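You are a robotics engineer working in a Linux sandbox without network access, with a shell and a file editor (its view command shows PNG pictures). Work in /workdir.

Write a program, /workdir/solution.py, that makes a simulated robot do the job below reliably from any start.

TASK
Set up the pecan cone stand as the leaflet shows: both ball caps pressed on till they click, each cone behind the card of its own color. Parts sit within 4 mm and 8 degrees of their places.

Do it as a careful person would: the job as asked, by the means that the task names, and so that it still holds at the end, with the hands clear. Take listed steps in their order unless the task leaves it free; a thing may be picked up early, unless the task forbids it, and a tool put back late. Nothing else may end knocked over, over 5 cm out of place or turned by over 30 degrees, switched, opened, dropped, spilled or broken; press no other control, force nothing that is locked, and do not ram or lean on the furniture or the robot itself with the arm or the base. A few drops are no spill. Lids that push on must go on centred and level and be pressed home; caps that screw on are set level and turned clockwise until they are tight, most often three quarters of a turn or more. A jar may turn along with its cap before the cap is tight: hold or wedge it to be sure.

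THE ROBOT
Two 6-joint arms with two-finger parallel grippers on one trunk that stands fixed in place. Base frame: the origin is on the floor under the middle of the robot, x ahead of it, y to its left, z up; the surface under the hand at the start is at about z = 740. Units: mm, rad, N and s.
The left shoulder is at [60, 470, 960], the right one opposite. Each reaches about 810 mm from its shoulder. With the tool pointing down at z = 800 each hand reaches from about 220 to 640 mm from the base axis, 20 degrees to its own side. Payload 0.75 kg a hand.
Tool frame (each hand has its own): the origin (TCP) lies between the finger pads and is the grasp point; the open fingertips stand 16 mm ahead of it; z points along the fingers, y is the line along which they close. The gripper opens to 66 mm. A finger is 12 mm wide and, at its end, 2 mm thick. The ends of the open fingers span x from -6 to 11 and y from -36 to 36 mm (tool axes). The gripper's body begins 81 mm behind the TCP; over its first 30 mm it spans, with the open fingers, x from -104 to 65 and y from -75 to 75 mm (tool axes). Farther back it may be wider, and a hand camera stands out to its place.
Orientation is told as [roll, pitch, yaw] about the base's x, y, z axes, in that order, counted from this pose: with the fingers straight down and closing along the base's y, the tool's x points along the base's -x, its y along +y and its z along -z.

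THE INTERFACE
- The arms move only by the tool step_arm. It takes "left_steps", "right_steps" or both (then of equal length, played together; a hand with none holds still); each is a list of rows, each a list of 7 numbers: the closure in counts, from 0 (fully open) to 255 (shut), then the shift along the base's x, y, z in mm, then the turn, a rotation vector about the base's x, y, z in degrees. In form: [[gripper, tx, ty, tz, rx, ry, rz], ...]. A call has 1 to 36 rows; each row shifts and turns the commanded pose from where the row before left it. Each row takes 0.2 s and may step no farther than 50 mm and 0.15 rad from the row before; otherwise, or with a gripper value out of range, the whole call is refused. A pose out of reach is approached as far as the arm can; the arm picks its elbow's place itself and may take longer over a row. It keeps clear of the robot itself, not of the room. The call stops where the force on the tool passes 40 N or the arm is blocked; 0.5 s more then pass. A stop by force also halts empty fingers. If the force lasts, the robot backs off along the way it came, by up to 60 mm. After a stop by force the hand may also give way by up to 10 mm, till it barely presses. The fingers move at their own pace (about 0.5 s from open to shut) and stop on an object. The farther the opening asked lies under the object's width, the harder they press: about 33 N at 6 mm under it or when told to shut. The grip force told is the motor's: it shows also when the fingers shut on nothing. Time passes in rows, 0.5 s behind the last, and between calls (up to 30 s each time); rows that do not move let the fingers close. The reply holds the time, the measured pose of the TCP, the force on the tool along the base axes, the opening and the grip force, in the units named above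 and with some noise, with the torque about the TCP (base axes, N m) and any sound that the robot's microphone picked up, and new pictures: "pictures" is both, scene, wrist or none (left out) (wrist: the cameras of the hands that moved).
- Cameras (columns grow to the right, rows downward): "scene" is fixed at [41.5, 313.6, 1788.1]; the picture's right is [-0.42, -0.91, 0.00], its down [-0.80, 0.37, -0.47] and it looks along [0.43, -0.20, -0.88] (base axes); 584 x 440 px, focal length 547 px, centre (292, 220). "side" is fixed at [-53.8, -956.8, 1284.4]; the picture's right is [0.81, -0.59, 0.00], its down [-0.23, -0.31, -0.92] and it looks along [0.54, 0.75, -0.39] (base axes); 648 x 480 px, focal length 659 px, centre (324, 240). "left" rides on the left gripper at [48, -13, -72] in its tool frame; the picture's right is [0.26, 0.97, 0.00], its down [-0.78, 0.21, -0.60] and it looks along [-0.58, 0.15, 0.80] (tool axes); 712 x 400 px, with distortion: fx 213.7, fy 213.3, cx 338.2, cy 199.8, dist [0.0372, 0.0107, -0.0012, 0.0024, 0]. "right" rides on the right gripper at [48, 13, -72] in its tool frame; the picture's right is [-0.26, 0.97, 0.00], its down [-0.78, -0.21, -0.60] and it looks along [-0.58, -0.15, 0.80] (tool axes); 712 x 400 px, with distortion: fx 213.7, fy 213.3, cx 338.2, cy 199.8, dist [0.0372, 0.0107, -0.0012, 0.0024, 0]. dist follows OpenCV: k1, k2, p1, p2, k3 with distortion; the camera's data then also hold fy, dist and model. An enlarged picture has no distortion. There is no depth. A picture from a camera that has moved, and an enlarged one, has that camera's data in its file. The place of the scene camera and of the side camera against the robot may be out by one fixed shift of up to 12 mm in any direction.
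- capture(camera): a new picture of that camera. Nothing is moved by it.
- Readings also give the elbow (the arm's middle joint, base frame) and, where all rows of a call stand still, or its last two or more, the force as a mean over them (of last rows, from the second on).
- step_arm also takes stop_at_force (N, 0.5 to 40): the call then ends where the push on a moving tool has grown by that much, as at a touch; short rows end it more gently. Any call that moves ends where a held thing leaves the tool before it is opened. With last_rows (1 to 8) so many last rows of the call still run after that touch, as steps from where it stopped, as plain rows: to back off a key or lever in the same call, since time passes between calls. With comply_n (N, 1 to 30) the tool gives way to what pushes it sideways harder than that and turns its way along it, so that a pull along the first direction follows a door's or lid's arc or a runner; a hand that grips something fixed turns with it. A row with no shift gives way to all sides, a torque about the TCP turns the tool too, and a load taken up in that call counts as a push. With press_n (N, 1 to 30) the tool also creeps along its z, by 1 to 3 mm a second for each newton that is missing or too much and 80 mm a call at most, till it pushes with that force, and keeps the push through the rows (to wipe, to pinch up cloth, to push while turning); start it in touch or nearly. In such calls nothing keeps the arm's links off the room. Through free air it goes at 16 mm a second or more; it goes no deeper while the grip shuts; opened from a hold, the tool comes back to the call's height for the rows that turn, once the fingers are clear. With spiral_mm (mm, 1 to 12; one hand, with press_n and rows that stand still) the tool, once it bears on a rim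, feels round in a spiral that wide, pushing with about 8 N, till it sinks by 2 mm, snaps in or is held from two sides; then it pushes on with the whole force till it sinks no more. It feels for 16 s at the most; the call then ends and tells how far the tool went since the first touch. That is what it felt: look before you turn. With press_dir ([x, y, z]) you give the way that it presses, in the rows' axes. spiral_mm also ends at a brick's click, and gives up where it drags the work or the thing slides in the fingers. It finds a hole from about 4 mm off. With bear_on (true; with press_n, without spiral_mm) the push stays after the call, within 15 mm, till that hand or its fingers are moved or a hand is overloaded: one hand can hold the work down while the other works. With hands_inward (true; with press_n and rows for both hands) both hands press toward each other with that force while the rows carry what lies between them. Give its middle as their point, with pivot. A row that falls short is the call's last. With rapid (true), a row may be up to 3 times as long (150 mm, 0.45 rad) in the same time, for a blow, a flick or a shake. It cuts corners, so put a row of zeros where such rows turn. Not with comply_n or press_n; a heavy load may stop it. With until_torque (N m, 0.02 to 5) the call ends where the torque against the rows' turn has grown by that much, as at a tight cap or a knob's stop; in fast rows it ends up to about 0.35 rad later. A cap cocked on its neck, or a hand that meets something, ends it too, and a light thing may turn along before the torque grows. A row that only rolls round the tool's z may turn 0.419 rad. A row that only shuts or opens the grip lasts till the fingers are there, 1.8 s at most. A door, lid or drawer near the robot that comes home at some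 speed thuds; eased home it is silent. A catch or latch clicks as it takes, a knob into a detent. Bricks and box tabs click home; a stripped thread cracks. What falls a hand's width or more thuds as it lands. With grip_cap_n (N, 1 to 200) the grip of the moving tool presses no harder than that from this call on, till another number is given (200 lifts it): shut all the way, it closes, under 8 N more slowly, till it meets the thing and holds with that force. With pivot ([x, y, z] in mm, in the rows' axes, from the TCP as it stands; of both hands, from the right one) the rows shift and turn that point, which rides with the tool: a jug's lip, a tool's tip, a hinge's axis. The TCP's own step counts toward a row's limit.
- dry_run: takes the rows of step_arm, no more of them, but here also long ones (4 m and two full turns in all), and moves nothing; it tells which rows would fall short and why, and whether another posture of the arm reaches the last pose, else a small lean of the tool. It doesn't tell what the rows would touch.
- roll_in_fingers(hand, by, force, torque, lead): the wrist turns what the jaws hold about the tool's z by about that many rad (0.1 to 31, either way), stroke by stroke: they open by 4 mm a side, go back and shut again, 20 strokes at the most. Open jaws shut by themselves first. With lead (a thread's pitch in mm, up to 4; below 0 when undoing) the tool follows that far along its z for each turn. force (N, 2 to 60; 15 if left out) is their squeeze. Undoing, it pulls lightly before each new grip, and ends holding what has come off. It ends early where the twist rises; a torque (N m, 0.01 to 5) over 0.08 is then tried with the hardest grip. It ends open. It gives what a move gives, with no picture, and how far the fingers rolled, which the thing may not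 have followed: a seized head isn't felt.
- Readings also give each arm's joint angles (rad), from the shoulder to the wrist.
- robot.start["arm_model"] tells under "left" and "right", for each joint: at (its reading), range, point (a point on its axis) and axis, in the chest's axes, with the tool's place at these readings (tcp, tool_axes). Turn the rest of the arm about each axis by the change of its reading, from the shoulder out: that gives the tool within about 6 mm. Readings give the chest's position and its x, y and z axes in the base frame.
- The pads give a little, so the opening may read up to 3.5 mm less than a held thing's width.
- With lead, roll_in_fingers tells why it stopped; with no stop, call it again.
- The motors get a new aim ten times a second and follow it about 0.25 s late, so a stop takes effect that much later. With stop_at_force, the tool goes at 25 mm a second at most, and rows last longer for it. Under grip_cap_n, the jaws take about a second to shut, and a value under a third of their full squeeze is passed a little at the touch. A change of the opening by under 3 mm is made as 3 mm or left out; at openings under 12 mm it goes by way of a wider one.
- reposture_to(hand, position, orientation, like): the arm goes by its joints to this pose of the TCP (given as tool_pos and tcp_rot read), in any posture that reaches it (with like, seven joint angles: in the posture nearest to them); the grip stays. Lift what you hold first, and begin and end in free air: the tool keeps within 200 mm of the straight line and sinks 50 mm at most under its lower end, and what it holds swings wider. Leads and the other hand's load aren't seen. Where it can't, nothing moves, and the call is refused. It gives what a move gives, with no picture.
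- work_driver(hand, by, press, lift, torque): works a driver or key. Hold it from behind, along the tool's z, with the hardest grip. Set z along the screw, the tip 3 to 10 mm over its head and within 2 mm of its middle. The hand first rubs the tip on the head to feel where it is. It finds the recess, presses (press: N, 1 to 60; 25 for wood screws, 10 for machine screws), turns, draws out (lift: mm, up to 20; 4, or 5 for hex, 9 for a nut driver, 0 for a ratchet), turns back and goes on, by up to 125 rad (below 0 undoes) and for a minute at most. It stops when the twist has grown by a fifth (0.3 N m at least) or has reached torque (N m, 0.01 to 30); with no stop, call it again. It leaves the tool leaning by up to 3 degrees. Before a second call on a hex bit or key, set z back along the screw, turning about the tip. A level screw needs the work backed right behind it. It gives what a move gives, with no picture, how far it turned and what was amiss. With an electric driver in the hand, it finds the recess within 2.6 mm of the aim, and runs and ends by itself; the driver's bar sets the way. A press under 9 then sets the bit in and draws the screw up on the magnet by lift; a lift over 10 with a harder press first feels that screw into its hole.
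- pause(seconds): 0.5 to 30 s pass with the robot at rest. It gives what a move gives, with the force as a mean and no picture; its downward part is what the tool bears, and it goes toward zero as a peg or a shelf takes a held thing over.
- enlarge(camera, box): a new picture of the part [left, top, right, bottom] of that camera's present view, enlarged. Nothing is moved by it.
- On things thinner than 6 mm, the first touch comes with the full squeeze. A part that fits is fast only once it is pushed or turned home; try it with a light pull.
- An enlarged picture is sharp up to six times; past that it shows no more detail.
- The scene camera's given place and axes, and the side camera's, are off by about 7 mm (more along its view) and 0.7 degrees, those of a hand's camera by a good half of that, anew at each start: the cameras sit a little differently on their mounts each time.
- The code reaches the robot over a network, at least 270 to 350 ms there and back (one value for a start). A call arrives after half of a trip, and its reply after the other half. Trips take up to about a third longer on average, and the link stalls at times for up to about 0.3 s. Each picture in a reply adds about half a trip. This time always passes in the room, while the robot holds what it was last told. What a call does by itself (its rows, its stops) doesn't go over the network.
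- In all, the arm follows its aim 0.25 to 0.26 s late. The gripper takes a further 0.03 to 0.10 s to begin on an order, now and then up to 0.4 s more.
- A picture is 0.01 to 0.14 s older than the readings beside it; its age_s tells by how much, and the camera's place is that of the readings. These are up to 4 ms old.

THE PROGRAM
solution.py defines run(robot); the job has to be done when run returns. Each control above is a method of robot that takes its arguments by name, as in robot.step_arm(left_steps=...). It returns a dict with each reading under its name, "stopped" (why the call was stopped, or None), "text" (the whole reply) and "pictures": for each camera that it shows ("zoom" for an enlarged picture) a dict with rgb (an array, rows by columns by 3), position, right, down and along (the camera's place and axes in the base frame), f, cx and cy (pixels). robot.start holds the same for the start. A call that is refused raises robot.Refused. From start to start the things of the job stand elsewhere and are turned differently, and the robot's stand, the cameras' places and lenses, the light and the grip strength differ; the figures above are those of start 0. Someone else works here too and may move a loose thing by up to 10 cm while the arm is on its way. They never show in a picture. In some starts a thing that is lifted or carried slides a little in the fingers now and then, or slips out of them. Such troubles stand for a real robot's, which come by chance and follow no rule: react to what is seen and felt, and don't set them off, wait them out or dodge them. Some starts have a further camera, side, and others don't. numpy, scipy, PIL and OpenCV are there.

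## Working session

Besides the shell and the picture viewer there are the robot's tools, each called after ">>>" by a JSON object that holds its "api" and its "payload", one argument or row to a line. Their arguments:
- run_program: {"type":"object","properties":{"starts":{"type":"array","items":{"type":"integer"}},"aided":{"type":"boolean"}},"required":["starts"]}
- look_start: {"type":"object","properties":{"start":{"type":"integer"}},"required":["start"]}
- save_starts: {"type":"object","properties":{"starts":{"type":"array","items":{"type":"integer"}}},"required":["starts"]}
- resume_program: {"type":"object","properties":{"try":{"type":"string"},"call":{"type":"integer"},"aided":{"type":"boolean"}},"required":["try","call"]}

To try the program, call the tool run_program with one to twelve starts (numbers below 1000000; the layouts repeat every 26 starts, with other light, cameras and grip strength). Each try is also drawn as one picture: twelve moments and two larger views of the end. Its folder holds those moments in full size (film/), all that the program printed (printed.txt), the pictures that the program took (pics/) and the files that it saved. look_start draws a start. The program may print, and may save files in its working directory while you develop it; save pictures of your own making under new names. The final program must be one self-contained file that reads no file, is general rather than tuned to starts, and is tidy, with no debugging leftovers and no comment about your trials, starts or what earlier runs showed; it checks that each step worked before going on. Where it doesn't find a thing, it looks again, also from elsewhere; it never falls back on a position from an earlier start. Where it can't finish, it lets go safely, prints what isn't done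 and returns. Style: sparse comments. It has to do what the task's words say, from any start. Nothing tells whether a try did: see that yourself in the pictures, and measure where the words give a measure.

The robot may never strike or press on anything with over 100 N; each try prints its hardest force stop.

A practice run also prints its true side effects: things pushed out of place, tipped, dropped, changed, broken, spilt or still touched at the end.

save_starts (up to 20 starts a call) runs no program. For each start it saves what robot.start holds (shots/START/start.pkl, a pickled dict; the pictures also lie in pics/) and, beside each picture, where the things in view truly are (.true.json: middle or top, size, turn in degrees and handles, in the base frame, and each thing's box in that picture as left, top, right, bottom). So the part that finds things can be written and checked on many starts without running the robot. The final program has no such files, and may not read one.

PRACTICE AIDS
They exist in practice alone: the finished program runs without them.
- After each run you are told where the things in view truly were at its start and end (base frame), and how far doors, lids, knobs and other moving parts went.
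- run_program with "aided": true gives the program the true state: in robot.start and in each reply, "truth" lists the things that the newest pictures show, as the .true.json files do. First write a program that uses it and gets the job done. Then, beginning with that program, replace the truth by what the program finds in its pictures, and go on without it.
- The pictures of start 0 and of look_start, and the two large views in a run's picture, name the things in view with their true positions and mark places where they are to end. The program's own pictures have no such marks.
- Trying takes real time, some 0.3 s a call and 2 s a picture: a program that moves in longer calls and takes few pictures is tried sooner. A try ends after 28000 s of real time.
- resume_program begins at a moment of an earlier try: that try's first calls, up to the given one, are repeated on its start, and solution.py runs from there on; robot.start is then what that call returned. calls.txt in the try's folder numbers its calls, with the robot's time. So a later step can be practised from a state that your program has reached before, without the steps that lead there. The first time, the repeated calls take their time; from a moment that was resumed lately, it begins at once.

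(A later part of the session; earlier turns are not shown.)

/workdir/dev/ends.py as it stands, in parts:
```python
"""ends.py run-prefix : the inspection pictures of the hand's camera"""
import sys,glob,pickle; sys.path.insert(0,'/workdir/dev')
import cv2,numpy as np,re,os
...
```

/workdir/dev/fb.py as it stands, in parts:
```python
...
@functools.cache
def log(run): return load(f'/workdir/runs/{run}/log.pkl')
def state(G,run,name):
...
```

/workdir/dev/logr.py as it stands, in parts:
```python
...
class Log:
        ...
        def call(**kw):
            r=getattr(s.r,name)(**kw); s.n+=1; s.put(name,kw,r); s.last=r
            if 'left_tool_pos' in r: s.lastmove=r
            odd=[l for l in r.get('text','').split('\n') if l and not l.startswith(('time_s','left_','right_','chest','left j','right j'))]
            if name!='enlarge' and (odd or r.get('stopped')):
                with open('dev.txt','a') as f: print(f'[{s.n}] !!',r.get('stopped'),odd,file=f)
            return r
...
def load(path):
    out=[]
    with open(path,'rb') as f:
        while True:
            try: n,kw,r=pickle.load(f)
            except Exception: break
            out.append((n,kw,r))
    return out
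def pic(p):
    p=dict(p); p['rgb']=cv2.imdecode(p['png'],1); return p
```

```bash
cd /workdir; cat src/c_parts.py; cat dev/hooks.py
```

```text
# ---------------------------------------------------------------- the kit

TABLE = 740.0
COLOURS = {"red": -68.0, "green": 0.0, "blue": 68.0}
END, FRONT, BACK = 112.0, -22.0, 50.0
CONE_RIM = 112.8
CONE_SLOPE = np.arctan2(24.0 - 1.3, CONE_RIM)


def base_shape():
    s = Shape()
    s.rim(0, 0, 16, 256, 172, 1, 7)
    s.box((-128, 128), (-86, 86), (0, 16))
    for u in (-END, END):
        s.rim(u, 14, 16, 11.2, 129.4, -1)
    for u in COLOURS.values():
        s.rim(u, -72, 16, 57.2, 3, -1)
    return s


def shelf_shape():
    s = Shape()
    s.rim(0, 0, 10, 250, 54, 1, 6)
    s.box((-125, 125), (-27, 27), (0, 10))
    for u, r in ((-END, 4.6), (-68, 16), (0, 16), (68, 16), (END, 4.6)):
        s.ring(np.array([u, 0, 10]), r, -1, Z, True)
    return s


def board_shape():
    s = Shape()
    s.prism([(-64, 0), (64, 0), (64, 110), (6, 110), (6, 82), (-64, 82)], 10, np.array([Y, Z, X]).T)
    s.box((-5, 5), (-64, 64), (0, 82))
    s.box((-5, 5), (6, 64), (0, 110))
    s.peg(0, -36, 82, 104)
    s.peg(0, 36, 110, 132)
    return s


def post_shape():
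    s = Shape()
    s.turned(0, 0, 0, 9, 70, 9)
    s.ring(np.array([0, 0, 70.7]), 8.7, 1)
    s.ring(np.array([0, 0, 0.3]), 8.7, 1, -Z)
    s.peg(0, 0, 71, 85)
    return s


def plate_shape(length, thick, height):
    s = Shape()
    x = length / 2
    s.prism([(-x, 0), (x, 0), (x, height), (-x, height)], thick, np.array([X, Z, -Y]).T)
    s.box((-x, x), (-thick / 2, thick / 2), (0, height))
    return s


def cone_shape():
    s = Shape()
    s.turned(0, 0, 0, 1.3, CONE_RIM, 24.0)
    s.ring(np.array([0, 0, CONE_RIM]), 24.0, 1)
    s.turned(0, 0, CONE_RIM, 22, 122, 9, drawn=False)
    return s


def cap_shape():
    s = Shape()
    s.knob((6.9, 0), (10.7, 5.1), (12, 11), (10.6, 17), (6.9, 20.9), (2.9, 22.5))
    return s


def rack_shape():
    s = Shape()
    s.rim(0, 0, 16, 230, 156, 1, 7)
    s.box((-115, 115), (-78, 78), (0, 16))
    return s


def leaflet_shape():
    s = Shape()
    up, out = rx(rad(-32)) @ Z, rx(rad(-32)) @ -Y
    corners = [np.array([x, 0, 8]) + h * up for x, h in ((-210, 0), (210, 0), (210, 297), (-210, 297))]
    for a, b in zip(corners, np.roll(corners, -1, 0)):
        s.line(a, b, out, unit(np.cross(b - a, out)))
    s.solid(corners + [(x, 160, 0) for x in (-210, 210)])
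    return s


SHAPES = {kind: shape.bound() for kind, shape in {
    "base": base_shape(), "shelf": shelf_shape(), "board": board_shape(), "post": post_shape(),
    "sign": plate_shape(250, 16, 44), "card": plate_shape(56, 2, 40), "cone": cone_shape(), "cap": cap_shape(),
    "rack": rack_shape(), "leaflet": leaflet_shape()}.items()}

# the ways in which things lie on the table, the usual one first, each with the turn (degrees) that changes nothing
UPRIGHT = np.eye(4)
RESTS = {"base": [(UPRIGHT, 360)], "rack": [(UPRIGHT, 360)], "leaflet": [(UPRIGHT, 360)], "shelf": [(UPRIGHT, 180)],
         "cap": [(UPRIGHT, 1)], "cone": [(pose(ry(np.pi / 2 - CONE_SLOPE), (-60, 0, 1.3)), 360)],
         "post": [(UPRIGHT, 1), (pose(ry(np.pi / 2), (-42, 0, 9)), 360)],
         "board": [(UPRIGHT, 360), *((pose(ry(s * np.pi / 2), (-66 * s, 0, 5)), 360) for s in (1, -1))],
         "sign": [(UPRIGHT, 180), (pose(rx(np.pi / 2), (0, 22, 8)), 180)],
         "card": [(UPRIGHT, 180), (pose(rx(np.pi / 2), (0, 20, 1)), 180)]}
# a blank patch of the face (x and z), where there would be print if the thing were upside down
BLANKS = {"sign": np.s_[-11:-5:0.5, 15:29:0.5], "card": np.s_[-20:20:0.5, 10:17:0.5]}
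# the flat parts that something may fall on
FLOORS = {"rack": 16, "base": 16, "shelf": 10}


class Thing:
    def __init__(self, kind, paint=None, T=UPRIGHT, shape=None):
        self.kind, self.paint, self.T = kind, paint, T
        self.shape = shape or SHAPES[kind]
        # what it sits on or in, its place there, and the spread of its pose about that place and a pivot
        self.on, self.seat, self.play, self.pivot = None, None, None, self.shape.middle
        self.blur, self.margin = 0.2, 0.0
        # its place in the rack, whether it has clicked onto a peg, and the tones in which it has shown
        self.home, self.fast, self.tones = None, False, []
        # which of its rests it is in, whether it lies loosely as it fell, and the poses that it may have fallen into
        self.rest, self.fallen, self.berths = 0, False, []

    def __str__(self):
        return f"{self.paint} {self.kind}" if self.paint and self.kind in ("cone", "card") else self.kind

    def sit(self, on, seat, play, pivot=(0, 0, 0)):
        self.on, self.seat, self.play, self.pivot, self.fallen = on, seat, play, np.array(pivot, float), False

    @property
    def middle(self):
        return apply(self.T, self.shape.middle)


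def stocked_rack():
    rack = Thing("rack")
    parts = [Thing("board", "white", at(x, 0, 6)) for x in (-92, -42)]
    parts += [Thing("post", "white", at(8, y, 6)) for y in (-42, 42)]
    parts += [Thing("card", None, at(72, y, 6)) for y in (-44, 4, 52)]
    for part in parts:
        part.sit(rack, part.T, sliding(0.5, 0.4))
        part.home = part.T[:3, 3]
    return [rack] + parts
"""development hooks: logging, overlays, checkpoints"""
import pickle,time,os,cv2,numpy as np
from logr import Log
from viz import draw,sheet
class Ctx: n=0; t0=time.time(); c0=time.process_time(); log=None
def wire(im,v,things,col,s=1):
    for t in things:
        for c in t.shape.corners:
            uv,d=v.project(c@t.T[:3,:3].T+t.T[:3,3])
            if d.min()>3:
                h=cv2.convexHull(((uv+.5)*s-.5).astype(np.float32))[:,0]; cv2.polylines(im,[np.round(h*16).astype(np.int32)],True,col,1,cv2.LINE_AA,4)
def say(*a):
    with open('dev.txt','a') as f: print(f'[{Ctx.log.n if Ctx.log else 0}]',*a,file=f)
def install(G,robot):
    Ctx.log=robot=Log(robot); np.set_printoptions(precision=2,suppress=True,linewidth=200)
    Scene,Trace=G['Scene'],G['Trace']; fit=Scene.fit
    def fit2(self,views,focus,*a):
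        Ctx.n+=1; T0={t:t.T.copy() for t in focus}; t0=time.process_time()
        out=fit(self,views,focus,*a); ims=[]
        for v in views:
            ims.append(draw([Trace(v,self.things,most=900)],1))
        os.makedirs('looks',exist_ok=True); sheet(ims,f'looks/{Ctx.n:03d}.jpg',len(ims))
        msg=[]
        for t,q in zip(focus,out):
            xi=G['untwist'](t.T@G['inv'](T0[t]),T0[t][:3,3]); msg.append(f'{t} {q:.2f} d{xi[:3].round(1)} {np.degrees(xi[3:]).round(1)}')
        say(f'look{Ctx.n}',','.join(f"{v.camera}{G['support']([Trace(v,self.things)]):.2f}" for v in views),' | '.join(msg),*[f'{n[0]}b{a.bias[:3].round(1)}{np.degrees(np.linalg.norm(a.bias[3:])):.2f}' for n,a in self.arms.items() if any(v.camera==n for v in views)],f'{time.process_time()-t0:.1f}s')
        return out
    Scene.fit=fit2
    return robot

class P(pickle.Pickler):
    def persistent_id(s,o):
        G=Ctx.G
        if o is Ctx.log: return ('robot',)
        if isinstance(o,type) and G.get(o.__name__) is o and o.__module__==G['Thing'].__module__: return ('class',o.__name__)
        if isinstance(o,G['Shape']):
            for k,v in G['SHAPES'].items():
                if v is o: return ('shape',k)
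class U(pickle.Unpickler):
    def persistent_load(s,p): return Ctx.log if p[0]=='robot' else Ctx.G[p[1]] if p[0]=='class' else Ctx.G['SHAPES'][p[1]]
def checkpoint(job,what=''):
    os.makedirs('ck',exist_ok=True); lenses=job.lenses
    for l in lenses.values():
        for a in ('rgb','smooth','distances','paints'): l.__dict__.pop(a,None)
    keep={k:job.__dict__.pop(k) for k in ('fill','inspect') if k in job.__dict__}
    with open(f'ck/{Ctx.log.n}.pkl','wb') as f: P(f).dump(job)
    job.__dict__.update(keep)
    r=Ctx.log.lastmove; np.save(f'ck/{Ctx.log.n}.npy',np.r_[r['left_tool_pos'],r['right_tool_pos'],r['left_tcp_rot'],r['right_tcp_rot'],r['time_s']/300])
    say('CHECKPOINT',what,f'wall {time.time()-Ctx.t0:.0f}s')
def restore(path=None):
    import glob
    if path is None:
        r=Ctx.log.start; sig=np.r_[r['left_tool_pos'],r['right_tool_pos'],r['left_tcp_rot'],r['right_tcp_rot'],r['time_s']/300]
        d,path=min((np.linalg.norm(np.load(f)-sig),f[:-3]+'pkl') for f in glob.glob('/workdir/runs/*/ck/*.npy')); say('resume',path,d)
    Ctx.log.n=int(os.path.basename(path)[:-4])
    with open(path,'rb') as f: job=U(f).load()
    if '/022_' in path:
        for a in job.arms.values(): a.trail=np.zeros((2,6))
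    G=Ctx.G
    job.__dict__.setdefault('setbacks',[])
    if not hasattr(job,'lost'):
        job.lost=[]; job.troubles=0
        for t in job.things: t.rests=G['RESTS'].get(t.kind,[(np.eye(4),360)])
        for a in job.arms.values(): a.least_width=0; a.snapped=False
    return job
def trace(G):
    """log the skills"""
    Ctx.G=G; Job,Arm=G['Job'],G['Arm']
    def wrap(cls,name,before=None,after=None):
        f=getattr(cls,name)
        def g(self,*a,**k):
            if before: say(name,before(self,*a,**k))
            r=f(self,*a,**k)
            if after: say(name,after(self,r,*a,**k))
            return r
        setattr(cls,name,g)
    lean=lambda T:f'{np.degrees(np.arccos(-T[2,2])):.0f}'
    wrap(Job,'grasp',lambda s,arm,t,h,*a:f'{arm.name} {t} at {t.T[:3,3].round(0)} lean {lean(t.T@h)}')
    wrap(Job,'recover',lambda s,*a:'...',lambda s,r,*a:f'lost {[str(g[0]) for g in s.lost]}')
    wrap(Job,'review',None,lambda s,r,*a:f'{[(str(t),t.middle.round(0).tolist(),t in s.things) for t in r]}')
    wrap(G['Place'],'holds',None,lambda s,r,t,*a:f'{r} {s.name} off {(G["apply"](G["inv"](s.goal()),t.middle)-t.shape.middle).round(1)} tilt {np.degrees(G["tilt_of"](t.T)):.1f}')
    def tr(self,*a): say('TROUBLE',*a); Exception.__init__(self,*a)
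    G['Trouble'].__init__=tr
    wrap(Job,'lay',lambda s,arm,T:f'{T[:3,3].round(0)}')
    wrap(Job,'put_up',lambda s,arm,p:f'{arm.name} {p.name}')
    wrap(Job,'slide',lambda s,t,way:f'{t} {len(way)} to {way[-1][:2,3].round(0)} {np.degrees(G["yaw_of"](way[-1])):.0f}')
    wrap(Arm,'set_fingers',None,lambda s,r,w,*a:f'{w} -> {s.width}')
    wrap(Arm,'push',None,lambda s,r,*f:f'{f} at {s.T[:3,3].round(1)} F {Ctx.log.last[s.name+"_contact_force"]} w {s.width} {"SNAP" if s.snapped else ""}')
    wrap(Arm,'move',None,lambda s,r,*p,**k:f'miss {s.miss(p[-1],[G["TIP"]])[0].round(1)} {np.degrees(G["rotvec"](p[-1][:3,:3]@s.T[:3,:3].T)).round(1)} z {s.T[2,3]:.1f} F {Ctx.log.last[s.name+"_contact_force"]}')
    wrap(Arm,'descend',None,lambda s,r,T,*g:f'miss {s.miss(T,[G["TIP"]])[0].round(1)} {np.degrees(G["rotvec"](T[:3,:3]@s.T[:3,:3].T)).round(1)} z {s.T[2,3]:.1f} way {s.way.round(1)}')
```

```bash
cd /workdir; ls runs/039_start154/pics | wc -l; ls runs/039_start154/pics | awk -F_ '$1>=295 && $1<=400' | tr '\n' ' '; cat mont.py; cat dev/logr.py
```

```text
706
302_zoom.json 302_zoom.png 303_zoom.json 303_zoom.png 304_zoom.json 304_zoom.png 306_zoom.json 306_zoom.png 307_zoom.json 307_zoom.png 308_zoom.json 308_zoom.png 317_zoom.json 317_zoom.png 318_zoom.json 318_zoom.png 319_zoom.json 319_zoom.png 322_zoom.json 322_zoom.png 323_zoom.json 323_zoom.png 324_zoom.json 324_zoom.png 329_zoom.json 329_zoom.png 330_zoom.json 330_zoom.png 331_zoom.json 331_zoom.png 351_zoom.json 351_zoom.png 352_zoom.json 352_zoom.png 353_zoom.json 353_zoom.png 354_zoom.json 354_zoom.png 355_zoom.json 355_zoom.png 356_zoom.json 356_zoom.png 360_zoom.json 360_zoom.png 364_zoom.json 364_zoom.png 365_zoom.json 365_zoom.png 366_zoom.json 366_zoom.png 375_zoom.json 375_zoom.png 376_zoom.json 376_zoom.png 377_zoom.json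 377_zoom.png 379_zoom.json 379_zoom.png 380_zoom.json 380_zoom.png 381_zoom.json 381_zoom.png 396_zoom.json 396_zoom.png 397_zoom.json 397_zoom.png 398_zoom.json 398_zoom.png import sys
from PIL import Image, ImageDraw
def mont(files,out,cols=2,scale=1.0,label=False):
    ims=[Image.open(f).convert('RGB') for f in files]
    ims=[im.resize((int(im.width*scale),int(im.height*scale)),Image.LANCZOS) for im in ims]
    w=max(i.width for i in ims);h=max(i.height for i in ims)
    rows=(len(ims)+cols-1)//cols
    W=Image.new('RGB',(w*cols,h*rows))
    d=ImageDraw.Draw(W)
    for i,im in enumerate(ims):
        W.paste(im,(w*(i%cols),h*(i//cols)))
        if label: d.text((w*(i%cols)+3,h*(i//cols)+3),files[i].split('/')[-1],fill=(0,255,255))
    W.save(out)
if __name__=='__main__':
    mont(sys.argv[4:],sys.argv[1],int(sys.argv[2]),float(sys.argv[3]),True)
import pickle,time,numpy as np,cv2
class Log:
    """wraps the robot and records each call"""
    def __init__(s,robot,name='log.pkl'):
        s.r=robot; s.f=open(name,'wb'); s.Refused=robot.Refused; s.start=robot.start; s.n=0; s.lastmove=s.last=robot.start; s.put('start',{},robot.start)
    def put(s,name,kw,r,note=None):
        r=dict(r); pics={}
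        for c,p in (r.get('pictures') or {}).items():
            p=dict(p); p['png']=cv2.imencode('.png',p.pop('rgb'))[1]; pics[c]=p
        r['pictures']=pics
        pickle.dump((name,kw,r),s.f); s.f.flush()
    def note(s,**kw):
        pickle.dump(('note',kw,{}),s.f); s.f.flush()
    def __getattr__(s,name):
        def call(**kw):
            r=getattr(s.r,name)(**kw); s.n+=1; s.put(name,kw,r); s.last=r
            if 'left_tool_pos' in r: s.lastmove=r
            odd=[l for l in r.get('text','').split('\n') if l and not l.startswith(('time_s','left_','right_','chest','left j','right j'))]
            if name!='enlarge' and (odd or r.get('stopped')):
                with open('dev.txt','a') as f: print(f'[{s.n}] !!',r.get('stopped'),odd,file=f)
            return r
        return call
def load(path):
    out=[]
    with open(path,'rb') as f:
        while True:
            try: n,kw,r=pickle.load(f)
            except Exception: break
            out.append((n,kw,r))
    return out
def pic(p):
    p=dict(p); p['rgb']=cv2.imdecode(p['png'],1); return p
```

```bash
cd /workdir/runs/039_start154/pics; python3 /workdir/mont.py /tmp/m.png 3 0.7 322_zoom.png 375_zoom.png 396_zoom.png 397_zoom.png 398_zoom.png 351_zoom.png; python3 -c "
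from PIL import Image; print(Image.open('/tmp/m.png').size)"
```

```text
(1494, 672)
```

View /tmp/m.png

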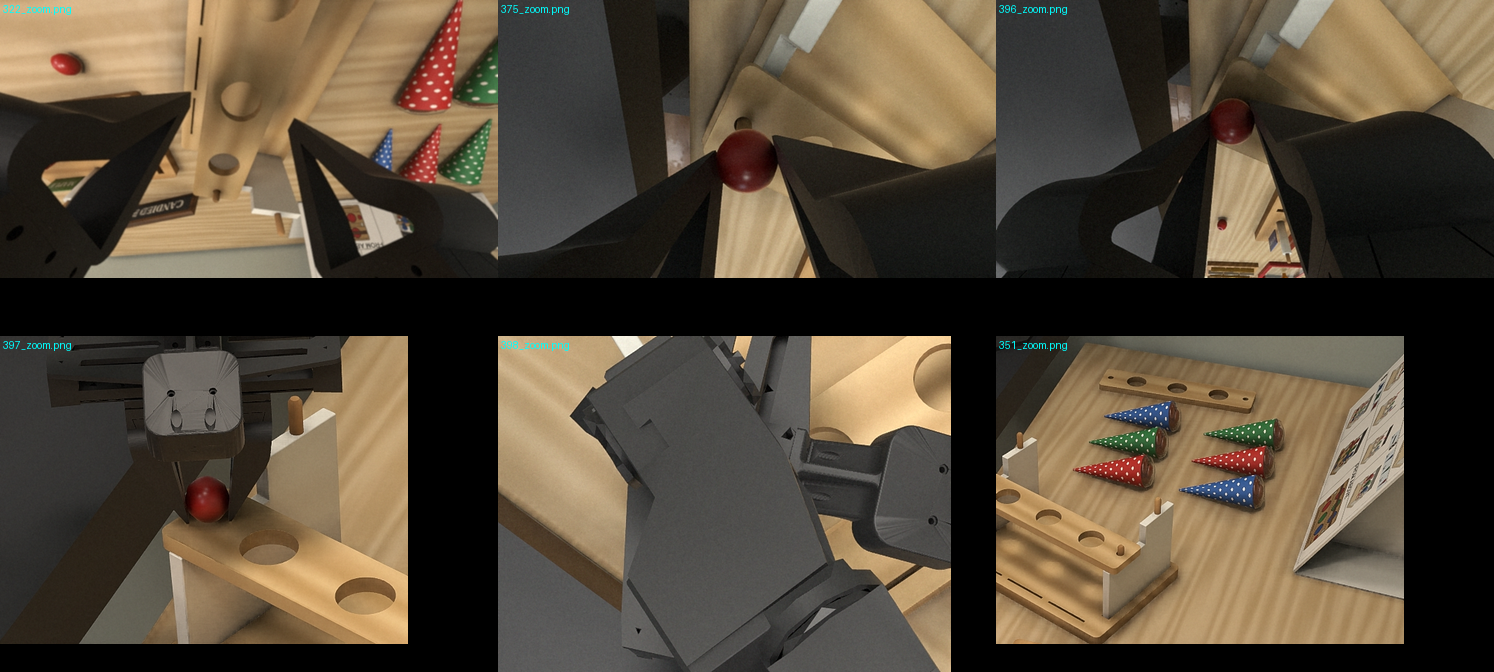

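```bash
cd /workdir; cat dev/fb.py | head -40; cat > dev/show.py <<'E'
"""show.py run cols scale call... : montage of the pictures of these calls"""
import sys,cv2,numpy as np,pickle
sys.path.insert(0,'/workdir/dev')
from logr import pic
run,cols,size=sys.argv[1],int(sys.argv[2]),int(sys.argv[3]); want=sys.argv[4:]
calls={int(w.split(':')[0]) for w in want}; got={}
with open(f'/workdir/runs/{run}/log.pkl','rb') as f:
    n=0
    while n<=max(calls):
        name,kw,r=pickle.load(f)
        if name=='note': continue
        if n in calls: got[n]=(kw,r)
        n+=1
ims=[]
for w in want:
    k=int(w.split(':')[0]); kw,r=got[k]
    if not r['pictures']: print(k,'no picture'); continue
    im=pic(next(iter(r['pictures'].values())))['rgb'][...,::-1].copy()
    if ':' in w:
        x,y,h=map(int,w.split(':')[1].split(',')); im=im[max(y-h,0):y+h,max(x-h,0):x+h]
    s=size/max(im.shape[:2]); im=cv2.resize(im,None,fx=s,fy=s,interpolation=cv2.INTER_CUBIC if s>1 else cv2.INTER_AREA)
    cv2.putText(im,f"{k} {kw.get('camera','')}",(4,16),0,.5,(255,255,0),1); ims.append(im)
H=max(i.shape[0] for i in ims); rows=-(-len(ims)//cols); W=np.zeros((rows*H,cols*size,3),np.uint8)
for k,i in enumerate(ims): W[k//cols*H:k//cols*H+i.shape[0],k%cols*size:k%cols*size+i.shape[1]]=i[:,:size]
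cv2.imwrite('/tmp/m.png',W)
E
python3 dev/show.py 039_start154 3 520 322 374 391 392 393 395
```

```text
"""from lib import *; from fb import *; job,views,extra=state(globals(),run,'f055')"""
import hooks,pickle,functools
from logr import load,pic
@functools.cache
def log(run): return load(f'/workdir/runs/{run}/log.pkl')
def state(G,run,name):
    class L: pass
    hooks.Ctx.G=G; hooks.Ctx.log=L()
    class U(hooks.U):
        def find_class(s,m,n): return G[n] if m.startswith('<') else super().find_class(m,n)
    with open(f'/workdir/runs/{run}/fits/{name}.pkl','rb') as f: job,vs,extra=U(f).load()
    views=[]
    for i,cam,T,screens,doubt in vs:
        v=G['View'](pic(log(run)[i][2]['pictures']['zoom']),cam); v.T,v.screens,v.doubt=T,screens,doubt; views.append(v)
    if 'upgrade' in G: G['upgrade'](job)
    return job,views,extra
```

View /tmp/m.png

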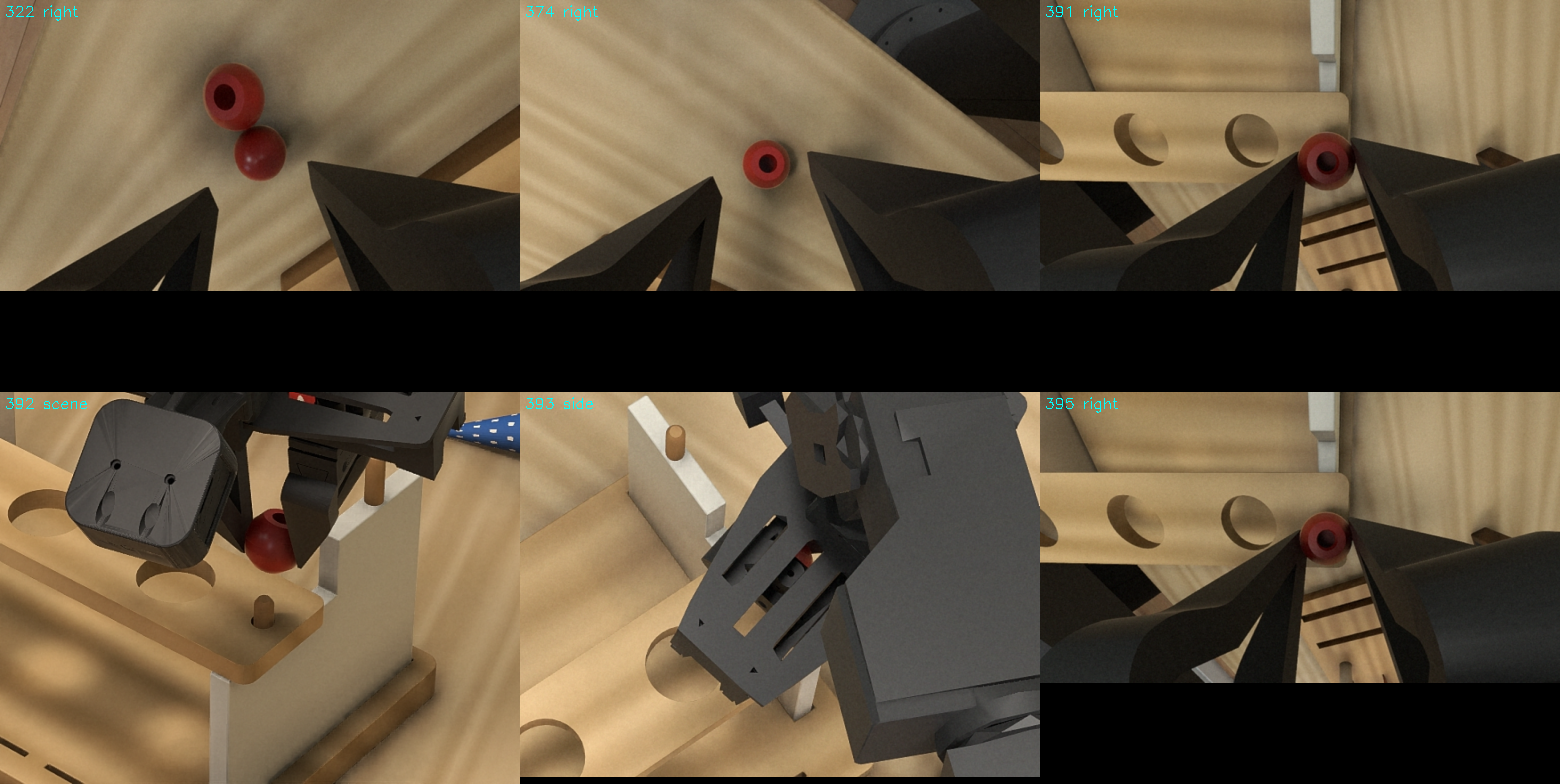

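```bash
cd /workdir; for s in 155 157 158; do echo == $s; n=$(grep -n "TEST DROP" runs/039_start$s/dev.txt | cut -d: -f1); tail -n +$n runs/039_start$s/dev.txt | grep -E "look|grasp|TROUBLE|review|lost|holds|put_up" | cut -c1-170 | head -22; done; grep -B8 -A6 "arm was stopped" runs/039_start158/dev.txt | cut -c1-200
```

```text
== 155
[329] TROUBLE the cap slipped out (test)
[346] look39 right0.86  rb[ 0.3 -0.1  0.3]0.11 1.3s
[346] review []
[346] recover lost []
[346] grasp right cap at [ 358. -115.  740.] lean 10
[350] look40 right0.88 cap 0.80 d[ 0.4 -0.5  0. ] [ 0.  -0.  -0.2] rb[-0.   0.3  0.5]0.05 1.0s
[352] review []
[359] put_up right right ball cap
[364] look41 right0.61,scene0.82,side0.72 cap 0.82 d[ 1.3 -0.   2.6] [ 0.3 -0.1 -0.1] | base 0.72 d[-0.2 -0.3  0. ] [0.  0.  0.2] rb[ 0.7  0.4 -0.7]0.10 3.2s
[368] look42 right0.56,scene0.83,side0.72 cap 0.77 d[ 0.2  0.4 -0.5] [-0.2 -0.3  0.1] | base 0.71 d[ 0.  0. -0.] [ 0. -0.  0.] rb[ 0.6  0.6 -1. ]0.16 4.1s
[384] look43 right0.56,scene0.83,side0.71 cap 0.66 d[-1.5 -0.3  2.4] [-0.1  0.5  0.1] | base 0.70 d[ 0.1 -0.  -0. ] [ 0.  -0.   0.1] rb[ 0.6  0.7 -1.1]0.16 3.7s
[409] look44 right0.56,scene0.83,side0.71 cap 0.70 d[ 0.5 -0.2  1.2] [ 0.  -0.3 -0. ] | base 0.70 d[ 0.1 -0.1  0. ] [ 0. -0.  0.] rb[ 0.8  0.7 -1.2]0.24 3.7s
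[423] look45 right0.57,scene0.84,side0.70 cap 0.77 d[0.8 0.3 0.7] [-0.1  0.2  0. ] | base 0.70 d[0.4 0.5 0. ] [-0.  0.  0.] rb[ 0.4  0.6 -0.3]0.25 3.3s
[426] holds False right ball cap off [4.7 2.8 7.7] tilt 1.4
[429] look46 right0.54,scene0.83,side0.72 cap 0.66 d[ 0.  -0.1  5.4] [ 0.1 -0.2  0.2] | base 0.70 d[-0.  -0.1  0. ] [ 0. -0. -0.] rb[-0.1  0.3  0.4]0.41 3.9s
[434] look47 right0.51,scene0.82,side0.71 cap 0.69 d[ 0.2 -0.3 -1.8] [ 0.  -0.4 -0.1] | base 0.69 d[ 0.1 -0.1 -0. ] [-0.   0.   0.1] rb[ 0.5  0.4 -0.5]0.26 3.4s
[447] look48 right0.53,scene0.83,side0.71 cap 0.66 d[-0.   0.3  1.1] [-0.  -0.3  0. ] | base 0.70 d[0. 0. 0.] [ 0.  -0.   0.1] rb[ 0.6  0.7 -0.1]0.31 3.8s
[464] look49 right0.56,scene0.83,side0.72 cap 0.69 d[-0.3 -0.2  0.4] [0.1 0.5 0. ] | base 0.71 d[ 0.1 -0.1  0. ] [0.  0.  0.1] rb[ 0.7  0.7 -0.3]0.32 4.0s
[473] TROUBLE the cap doesn't go in
[482] review []
[482] recover lost []
[482] TROUBLE the cap sits awkwardly in the fingers
== 157
[284] TROUBLE the cap slipped out (test)
[301] look33 left0.92  lb[0.6 0.1 1. ]0.35 1.2s
[305] look34 left0.93  lb[0.7 0.4 0.4]0.26 1.3s
[309] look35 right0.80  rb[ 0.8  0.9 -0.8]0.21 1.4s
[313] look36 left0.92  lb[ 0.7  0.  -0.5]0.13 1.5s
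[317] look37 right0.81  rb[0.8 1.5 0. ]0.23 1.4s
[321] look38 left0.99  lb[ 0.3  0.6 -0.3]0.14 1.0s
[325] look39 right0.80  rb[ 0.7  0.2 -0.9]0.27 0.8s
[329] look40 left0.98  lb[ 1.1 -1.1 -1.2]0.16 1.0s
[333] look41 right0.91  rb[-0.   1.7  0.6]0.43 1.0s
[337] look42 left0.97  lb[ 0.6  0.2 -0.1]0.12 1.2s
[341] look43 right0.89  rb[ 1.4  0.7 -1.1]0.17 1.0s
[345] look44 left0.97  lb[1.  0.7 0.2]0.25 0.9s
[349] look45 right0.94  rb[-0.9  1.2  3.7]0.51 0.9s
[349] review []
[349] recover lost ['cap']
[349] TROUBLE the cap isn't to be found
[364] look46 left0.92  lb[0.4 0.2 0.7]0.34 1.2s
[364] review []
[364] recover lost []
[364] holds False left ball cap off [ 43.  -45.3 -82.7] tilt 0.1
[364] grasp right cap at [306.  14. 755.] lean 20
== 158
[337] TROUBLE the cap slipped out (test)
[355] look37 right0.90  rb[ 0.6 -0.4 -0.1]0.12 1.4s
[358] look38 right0.88  rb[ 0.7  0.1 -1.7]0.11 1.2s
[362] look39 right0.87  rb[-0.2  0.5 -0.3]0.17 1.4s
[366] look40 right0.83  rb[-0.   0.7  2. ]0.11 0.9s
[370] look41 left0.93  lb[-0.6 -0.5 -0.3]0.22 1.5s
[374] look42 left0.96  lb[-0.7  0.3 -0.4]0.15 1.2s
[378] look43 left0.88  lb[ 0.3  0.1 -0.3]0.18 1.0s
[382] look44 right0.92  rb[ 1.2  1.7 -1.6]0.12 1.1s
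[386] look45 right0.86  rb[ 0.2  0.3 -0.4]0.15 0.8s
[390] look46 right0.93  rb[0.7 0.2 3. ]0.25 0.7s
[394] look47 left0.96  lb[ 0.5 -0.  -0.1]0.25 1.2s
[398] look48 left0.98  lb[ 0.   0.8 -0.6]0.04 1.1s
[402] look49 left0.89  lb[0.4 0.4 0.1]0.27 1.0s
[402] review []
[402] recover lost ['cap']
[402] TROUBLE the cap isn't to be found
[417] look50 right0.95  rb[ 0.5 -0.5 -1.1]0.26 1.0s
[420] look51 right0.91  rb[ 0.3  0.8 -1.5]0.10 1.0s
[424] look52 right0.96  rb[-0.3 -0.6 -0.2]0.10 1.0s
[424] review []
[424] recover lost []
[99] set_fingers 0 -> 53.2
[100] move miss [ 1.2 -0.5  2.7] [-0.  -0.3 -0. ] z 768.1 F [6.7, -7.4, -6.9]
[101] move miss [-0.5  1.3  1.3] [-0.1 -0.1  0.1] z 786.8 F [0.9, -1.0, -6.5]
[101] lay [270. 285. 750.]
[106] look7 left0.78,scene0.93,side0.91 shelf 0.85 d[0.4 0.4 0.4] [-0.5  0.3  0.2] lb[ 0.5  0.7 -0.5]0.24 0.9s
[107] descend miss [ 1.  -1.  -0.9] [-0.1 -0.1 -0.2] z 780.9 way [ 1.  1.  1. -1. -1.  1.]
[108] move miss [ 0.9 -0.3 -2.2] [-0.1 -0.1  0.1] z 768.2 F [-3.9, 4.5, 18.4]
[109] !! stopped in row 1 (left hand): the force on the tool passed its limit at 40 N (the readings are from after the stop); the commanded pose is now the measured one ['stops so far: 1, the hardest 
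[109] TROUBLE the left arm was stopped
[109] recover ...
[110] !! None ['stops so far: 1, the hardest at 40 N']
[111] !! None ['stops so far: 1, the hardest at 40 N']
[112] !! None ['stops so far: 1, the hardest at 40 N']
[113] !! None ['stops so far: 1, the hardest at 40 N']
[114] !! None ['stops so far: 1, the hardest at 40 N']
```

```bash
cd /workdir; n=$(grep -n "TEST DROP" runs/039_start158/dev.txt | cut -d: -f1); tail -n +$n runs/039_start158/dev.txt | grep -v '!!' | sed -n '25,45p' | cut -c1-170; grep -v '!!' runs/039_start158/dev.txt | sed -n '/^\[9[0-9]\]/,/^\[13[0-9]\]/p' | cut -c1-170 | head -40;  n=$(grep -n "TEST DROP" runs/039_start157/dev.txt | cut -d: -f1); tail -n +$n runs/039_start157/dev.txt | grep -A3 "364\] grasp" | cut -c1-150; python3 dev/show.py 039_start155 3 400 350 362 363; cp /tmp/m.png /tmp/m1.png;  python3 dev/show.py 039_start158 3 400 104 105 106; cp /tmp/m.png /tmp/m2.png; python3 mont.py /tmp/m.png 1 1 /tmp/m1.png /tmp/m2.png
```

```text
[387] set_fingers 66.0 -> 65.9
[390] look46 right0.93  rb[0.7 0.2 3. ]0.25 0.7s
[391] set_fingers 66.0 -> 65.9
[394] look47 left0.96  lb[ 0.5 -0.  -0.1]0.25 1.2s
[395] set_fingers 66.0 -> 65.9
[398] look48 left0.98  lb[ 0.   0.8 -0.6]0.04 1.1s
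[399] set_fingers 66.0 -> 65.9
[402] look49 left0.89  lb[0.4 0.4 0.1]0.27 1.0s
[402] review []
[402] recover lost ['cap']
[402] CHECKPOINT recover wall 1578s
[402] TROUBLE the cap isn't to be found
[402] recover ...
[414] set_fingers 66.0 -> 65.9
[417] look50 right0.95  rb[ 0.5 -0.5 -1.1]0.26 1.0s
[418] set_fingers 66.0 -> 65.9
[420] look51 right0.91  rb[ 0.3  0.8 -1.5]0.10 1.0s
[421] set_fingers 66.0 -> 65.9
[424] look52 right0.96  rb[-0.3 -0.6 -0.2]0.10 1.0s
[424] review []
[424] recover lost []
[90] look5 left0.96 shelf 0.94 d[-0.1 -0.4  0. ] [0. 0. 0.] lb[-0.6 -0.   0. ]0.21 0.3s
[92] review []
[93] descend miss [-1.  -0.6  0.7] [-0.   0.1  0.2] z 787.8 way [ 1.  1.  1.  1. -1. -1.]
[94] descend miss [ 0.6  0.6 -0.5] [-0.  -0.2  0. ] z 789.0 way [ 1.  1.  1.  1. -1. -1.]
[95] move miss [ 0.6 -0.6 -0.6] [-0.4 -0.2 -0.1] z 759.2 F [-0.4, 1.1, 2.7]
[96] look6 left0.93 shelf 0.91 d[-0.   0.2  0. ] [ 0.  0. -0.] lb[-0.6 -0.1  0.1]0.27 0.3s
[98] review []
[99] set_fingers 0 -> 53.2
[100] move miss [ 1.2 -0.5  2.7] [-0.  -0.3 -0. ] z 768.1 F [6.7, -7.4, -6.9]
[101] move miss [-0.5  1.3  1.3] [-0.1 -0.1  0.1] z 786.8 F [0.9, -1.0, -6.5]
[101] lay [270. 285. 750.]
[106] look7 left0.78,scene0.93,side0.91 shelf 0.85 d[0.4 0.4 0.4] [-0.5  0.3  0.2] lb[ 0.5  0.7 -0.5]0.24 0.9s
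[107] descend miss [ 1.  -1.  -0.9] [-0.1 -0.1 -0.2] z 780.9 way [ 1.  1.  1. -1. -1.  1.]
[108] move miss [ 0.9 -0.3 -2.2] [-0.1 -0.1  0.1] z 768.2 F [-3.9, 4.5, 18.4]
[109] TROUBLE the left arm was stopped
[109] recover ...
[122] review []
[122] recover lost []
[122] CHECKPOINT recover wall 764s
[122] slide base 9 to [423.  13.] -32
[122] grasp left base at [543.  -2. 740.] lean 15
[123] set_fingers 17.5 -> 18.1
[126] look8 left0.98 base 0.98 d[0.5 0.9 0. ] [ 0.  0. -0.] lb[0.3 0.8 0.2]0.30 0.3s
[128] review []
[129] descend miss [-0.5  0.4  0.7] [0.  0.2 0.3] z 797.8 way [ 1.  1.  1. -1. -1.  1.]
[130] move miss [ 1.6 -0.3 -0. ] [-0.2 -0.5  0.1] z 763.7 F [-8.9, 6.7, 3.7]
[364] grasp right cap at [306.  14. 755.] lean 20
[365] set_fingers 36 -> 35.9
[370] look47 right0.94 cap 0.91 d[ 0.4  0.7 -0.1] [ 0.1  0.  -0.1] rb[-0.9 -0.2  0.1]0.06 0.2s
[372] review []
```

View /tmp/m.png

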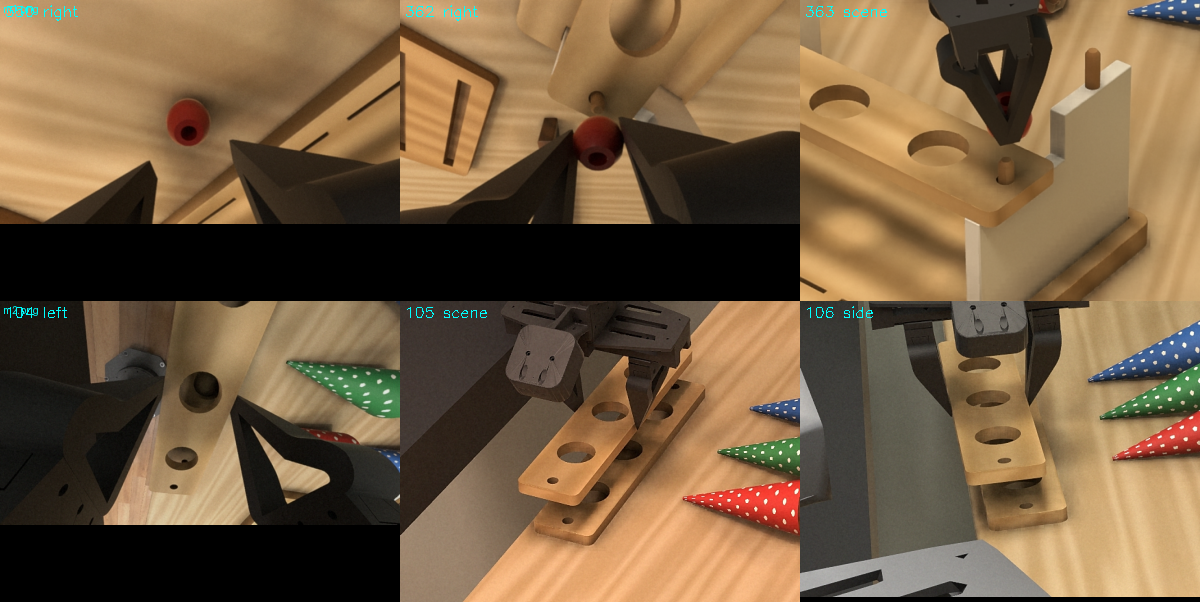

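```bash
cd /workdir; grep -h "slipped out" runs/*/printed.txt | grep -v test | sed 's/ of the.*//; s/red \|green \|blue //' | sort | uniq -c; for s in 159 164 166; do echo == $s; n=$(grep -n "TEST DROP" runs/039_start$s/dev.txt | cut -d: -f1); tail -n +$n runs/039_start$s/dev.txt | grep -E "DROP|grasp|TROUBLE|review \[\(|put_up|lay|look.*(sign|post)" | cut -c1-150 | head -22; done; ls runs/039_start159/film; n=$(grep -n "TEST DROP" runs/039_start158/dev.txt | cut -d: -f1); tail -n +$n runs/039_start158/dev.txt | grep -E "holds|look.*cap|TROUBLE|review \[\(" | head -8 | cut -c1-150
```

```text
      3 the board slipped out
      1 the card slipped out
      2 the cone slipped out
      8 the shelf slipped out
== 159
[289] TEST DROP post from [ 416. -251.  789.]
[291] TROUBLE the post slipped out (test)
[327] review [('cap', [297.0, -223.0, 751.0], True)]
[327] grasp right post at [ 498. -260.  746.] lean 30
[331] look47 right0.85 post 0.87 d[-0.  0.  0.] [0.  0.  0.1] rb[-0.4  1.  -2.2]0.64 0.3s
[340] put_up right left sign post
[345] look48 right0.90,scene0.95 post 0.94 d[-0.3 -1.5 -0.8] [-0.8 -0.  -0. ] | base 0.90 d[-0.1  1.3  0. ] [ 0.  -0.   0.2] rb[0.  0.1 0.1]0.10 0.7s
[348] look49 right0.91,scene0.95 post 0.94 d[0.1 0.1 0. ] [0. 0. 0.] | base 0.89 d[-0. -0.  0.] [ 0. -0. -0.] rb[0.2 0.2 0.1]0.11 0.8s
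[355] look50 right0.89,scene0.94 post 0.93 d[-2.  -1.2 -0.2] [-0.9  1.6  0.1] | base 0.88 d[0.2 0.8 0. ] [-0.   0.  -0.4] rb[-0.1  0.  -0. ]0.11 0.7s
[359] look51 right0.89,scene0.94 post 0.89 d[-0.9 -1.1 -0.5] [ 0.4 -0.7 -1.2] rb[-0.1  0.3  0.1]0.13 0.7s
[359] TROUBLE no part can be got to the place of the right sign post
[369] TROUBLE no part can be got to the place of the right sign post
[376] TROUBLE no part can be got to the place of the right sign post
[383] TROUBLE no part can be got to the place of the right sign post
[390] TROUBLE no part can be got to the place of the right sign post
[397] TROUBLE no part can be got to the place of the right sign post
[404] TROUBLE no part can be got to the place of the right sign post
[411] TROUBLE no part can be got to the place of the right sign post
[418] TROUBLE no part can be got to the place of the right sign post
== 164
[314] TEST DROP sign from [ 290.  -40. 1017.]
[316] TROUBLE the sign slipped out (test)
[330] review [('cap', [300.0, -185.0, 751.0], True)]
[330] grasp right cap at [ 290. -210.  740.] lean 0
[335] review [('sign', [228.0, -164.0, 762.0], True)]
[335] TROUBLE the sign isn't where it was
[344] grasp right cap at [ 291. -211.  740.] lean 10
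[355] lay [ 348. -396.  740.]
[364] grasp right cap at [ 301. -185.  740.] lean 10
[369] review [('sign', [227.0, -164.0, 762.0], False)]
[369] TROUBLE the sign isn't where it was
[383] TROUBLE no part can be got to the place of the sign
[393] TROUBLE no part can be got to the place of the sign
[400] TROUBLE no part can be got to the place of the sign
[407] TROUBLE no part can be got to the place of the sign
[414] TROUBLE no part can be got to the place of the sign
[421] TROUBLE no part can be got to the place of the sign
== 166
[374] TEST DROP sign from [274.  62. 995.]
[376] TROUBLE the sign slipped out (test)
[392] grasp left sign at [193.  63. 852.] lean 18
[396] look46 left0.58 sign 0.25 d[-3.6  0.4  1.7] [2.2 4.  0.1] lb[-0.4  0.4 -1.1]0.27 1.9s
[398] TROUBLE the sign isn't to be seen where it should be
[407] review [('post', [235.0, 232.0, 782.0], True)]
[407] grasp left sign at [189.  63. 853.] lean 6
[411] look47 left0.65 sign 0.37 d[ 4.1 -0.3  0.5] [ 0.3  3.4 -0.3] lb[ 2.5 -0.1 -0.1]0.51 1.5s
[413] TROUBLE the sign isn't to be seen where it should be
[425] grasp left sign at [193.  63. 854.] lean 18
[429] look48 left0.52 sign 0.25 d[-0.5 -0.3 -1.1] [-0.3 -0.8  0.2] lb[ 2.4 -0.   1.4]0.51 1.4s
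[431] TROUBLE the sign isn't to be seen where it should be
[440] grasp left sign at [193.  63. 853.] lean 16
[444] look49 left0.59 sign 0.45 d[-4.6  0.3 -4. ] [0.3 1.7 0.3] lb[ 2.8 -0.4  2.4]0.89 1.5s
[446] review [('sign', [173.0, 40.0, 755.0], True)]
[446] TROUBLE the sign isn't where it was
[458] grasp left shelf at [280. 329. 740.] lean 10
[472] lay [390. 506. 740.]
[482] TROUBLE no part can be got to the place of the sign
[491] TROUBLE no part can be got to the place of the sign
[501] TROUBLE no part can be got to the place of the sign
[508] TROUBLE no part can be got to the place of the sign
00_0s.png
01_54s.png
02_92s.png
03_121s.png
04_163s.png
05_233s.png
06_332s.png
07_428s.png
08_531s.png
09_660s.png
10_911s.png
11_1026s.png
[337] TROUBLE the cap slipped out (test)
[402] TROUBLE the cap isn't to be found
[428] look53 right0.94 cap 0.71 d[ 0.3 -2.6  0. ] [ 0.   0.  -0.1] rb[-0.8 -0.4  0.6]0.10 1.1s
[442] look54 right0.80,scene0.85,side0.80 cap 0.85 d[0.8 0.5 5.2] [0.2 1.3 0.1] | base 0.81 d[ 0.6  0.3 -0. ] [-0.  0. -0.] rb[0.1 1.  0.2]0.19 1.0s
[446] look55 right0.79,scene0.88,side0.80 cap 0.83 d[-0.4 -0.3  0.3] [-0.  -0.9  0.1] | base 0.80 d[-0.1 -0.1  0. ] [ 0. -0.  0.] rb[-0.4  0.8  0.2]0.
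[466] look56 right0.80,scene0.89,side0.80 cap 0.90 d[-0.3 -0.1  2.5] [ 0.  -0.3 -0. ] | base 0.80 d[0.  0.1 0. ] [-0.   0.   0.1] rb[0.  0.7 0.4]0.20 
[482] look57 right0.74,scene0.88,side0.80 cap 0.80 d[-0.1  1.3  0.4] [-0.3  0.7 -0.1] | base 0.79 d[0.2 0.2 0. ] [ 0. -0.  0.] rb[-0.1  1.   0.3]0.20 
[486] holds False right ball cap off [1.9 1.8 4.6] tilt 0.7
```

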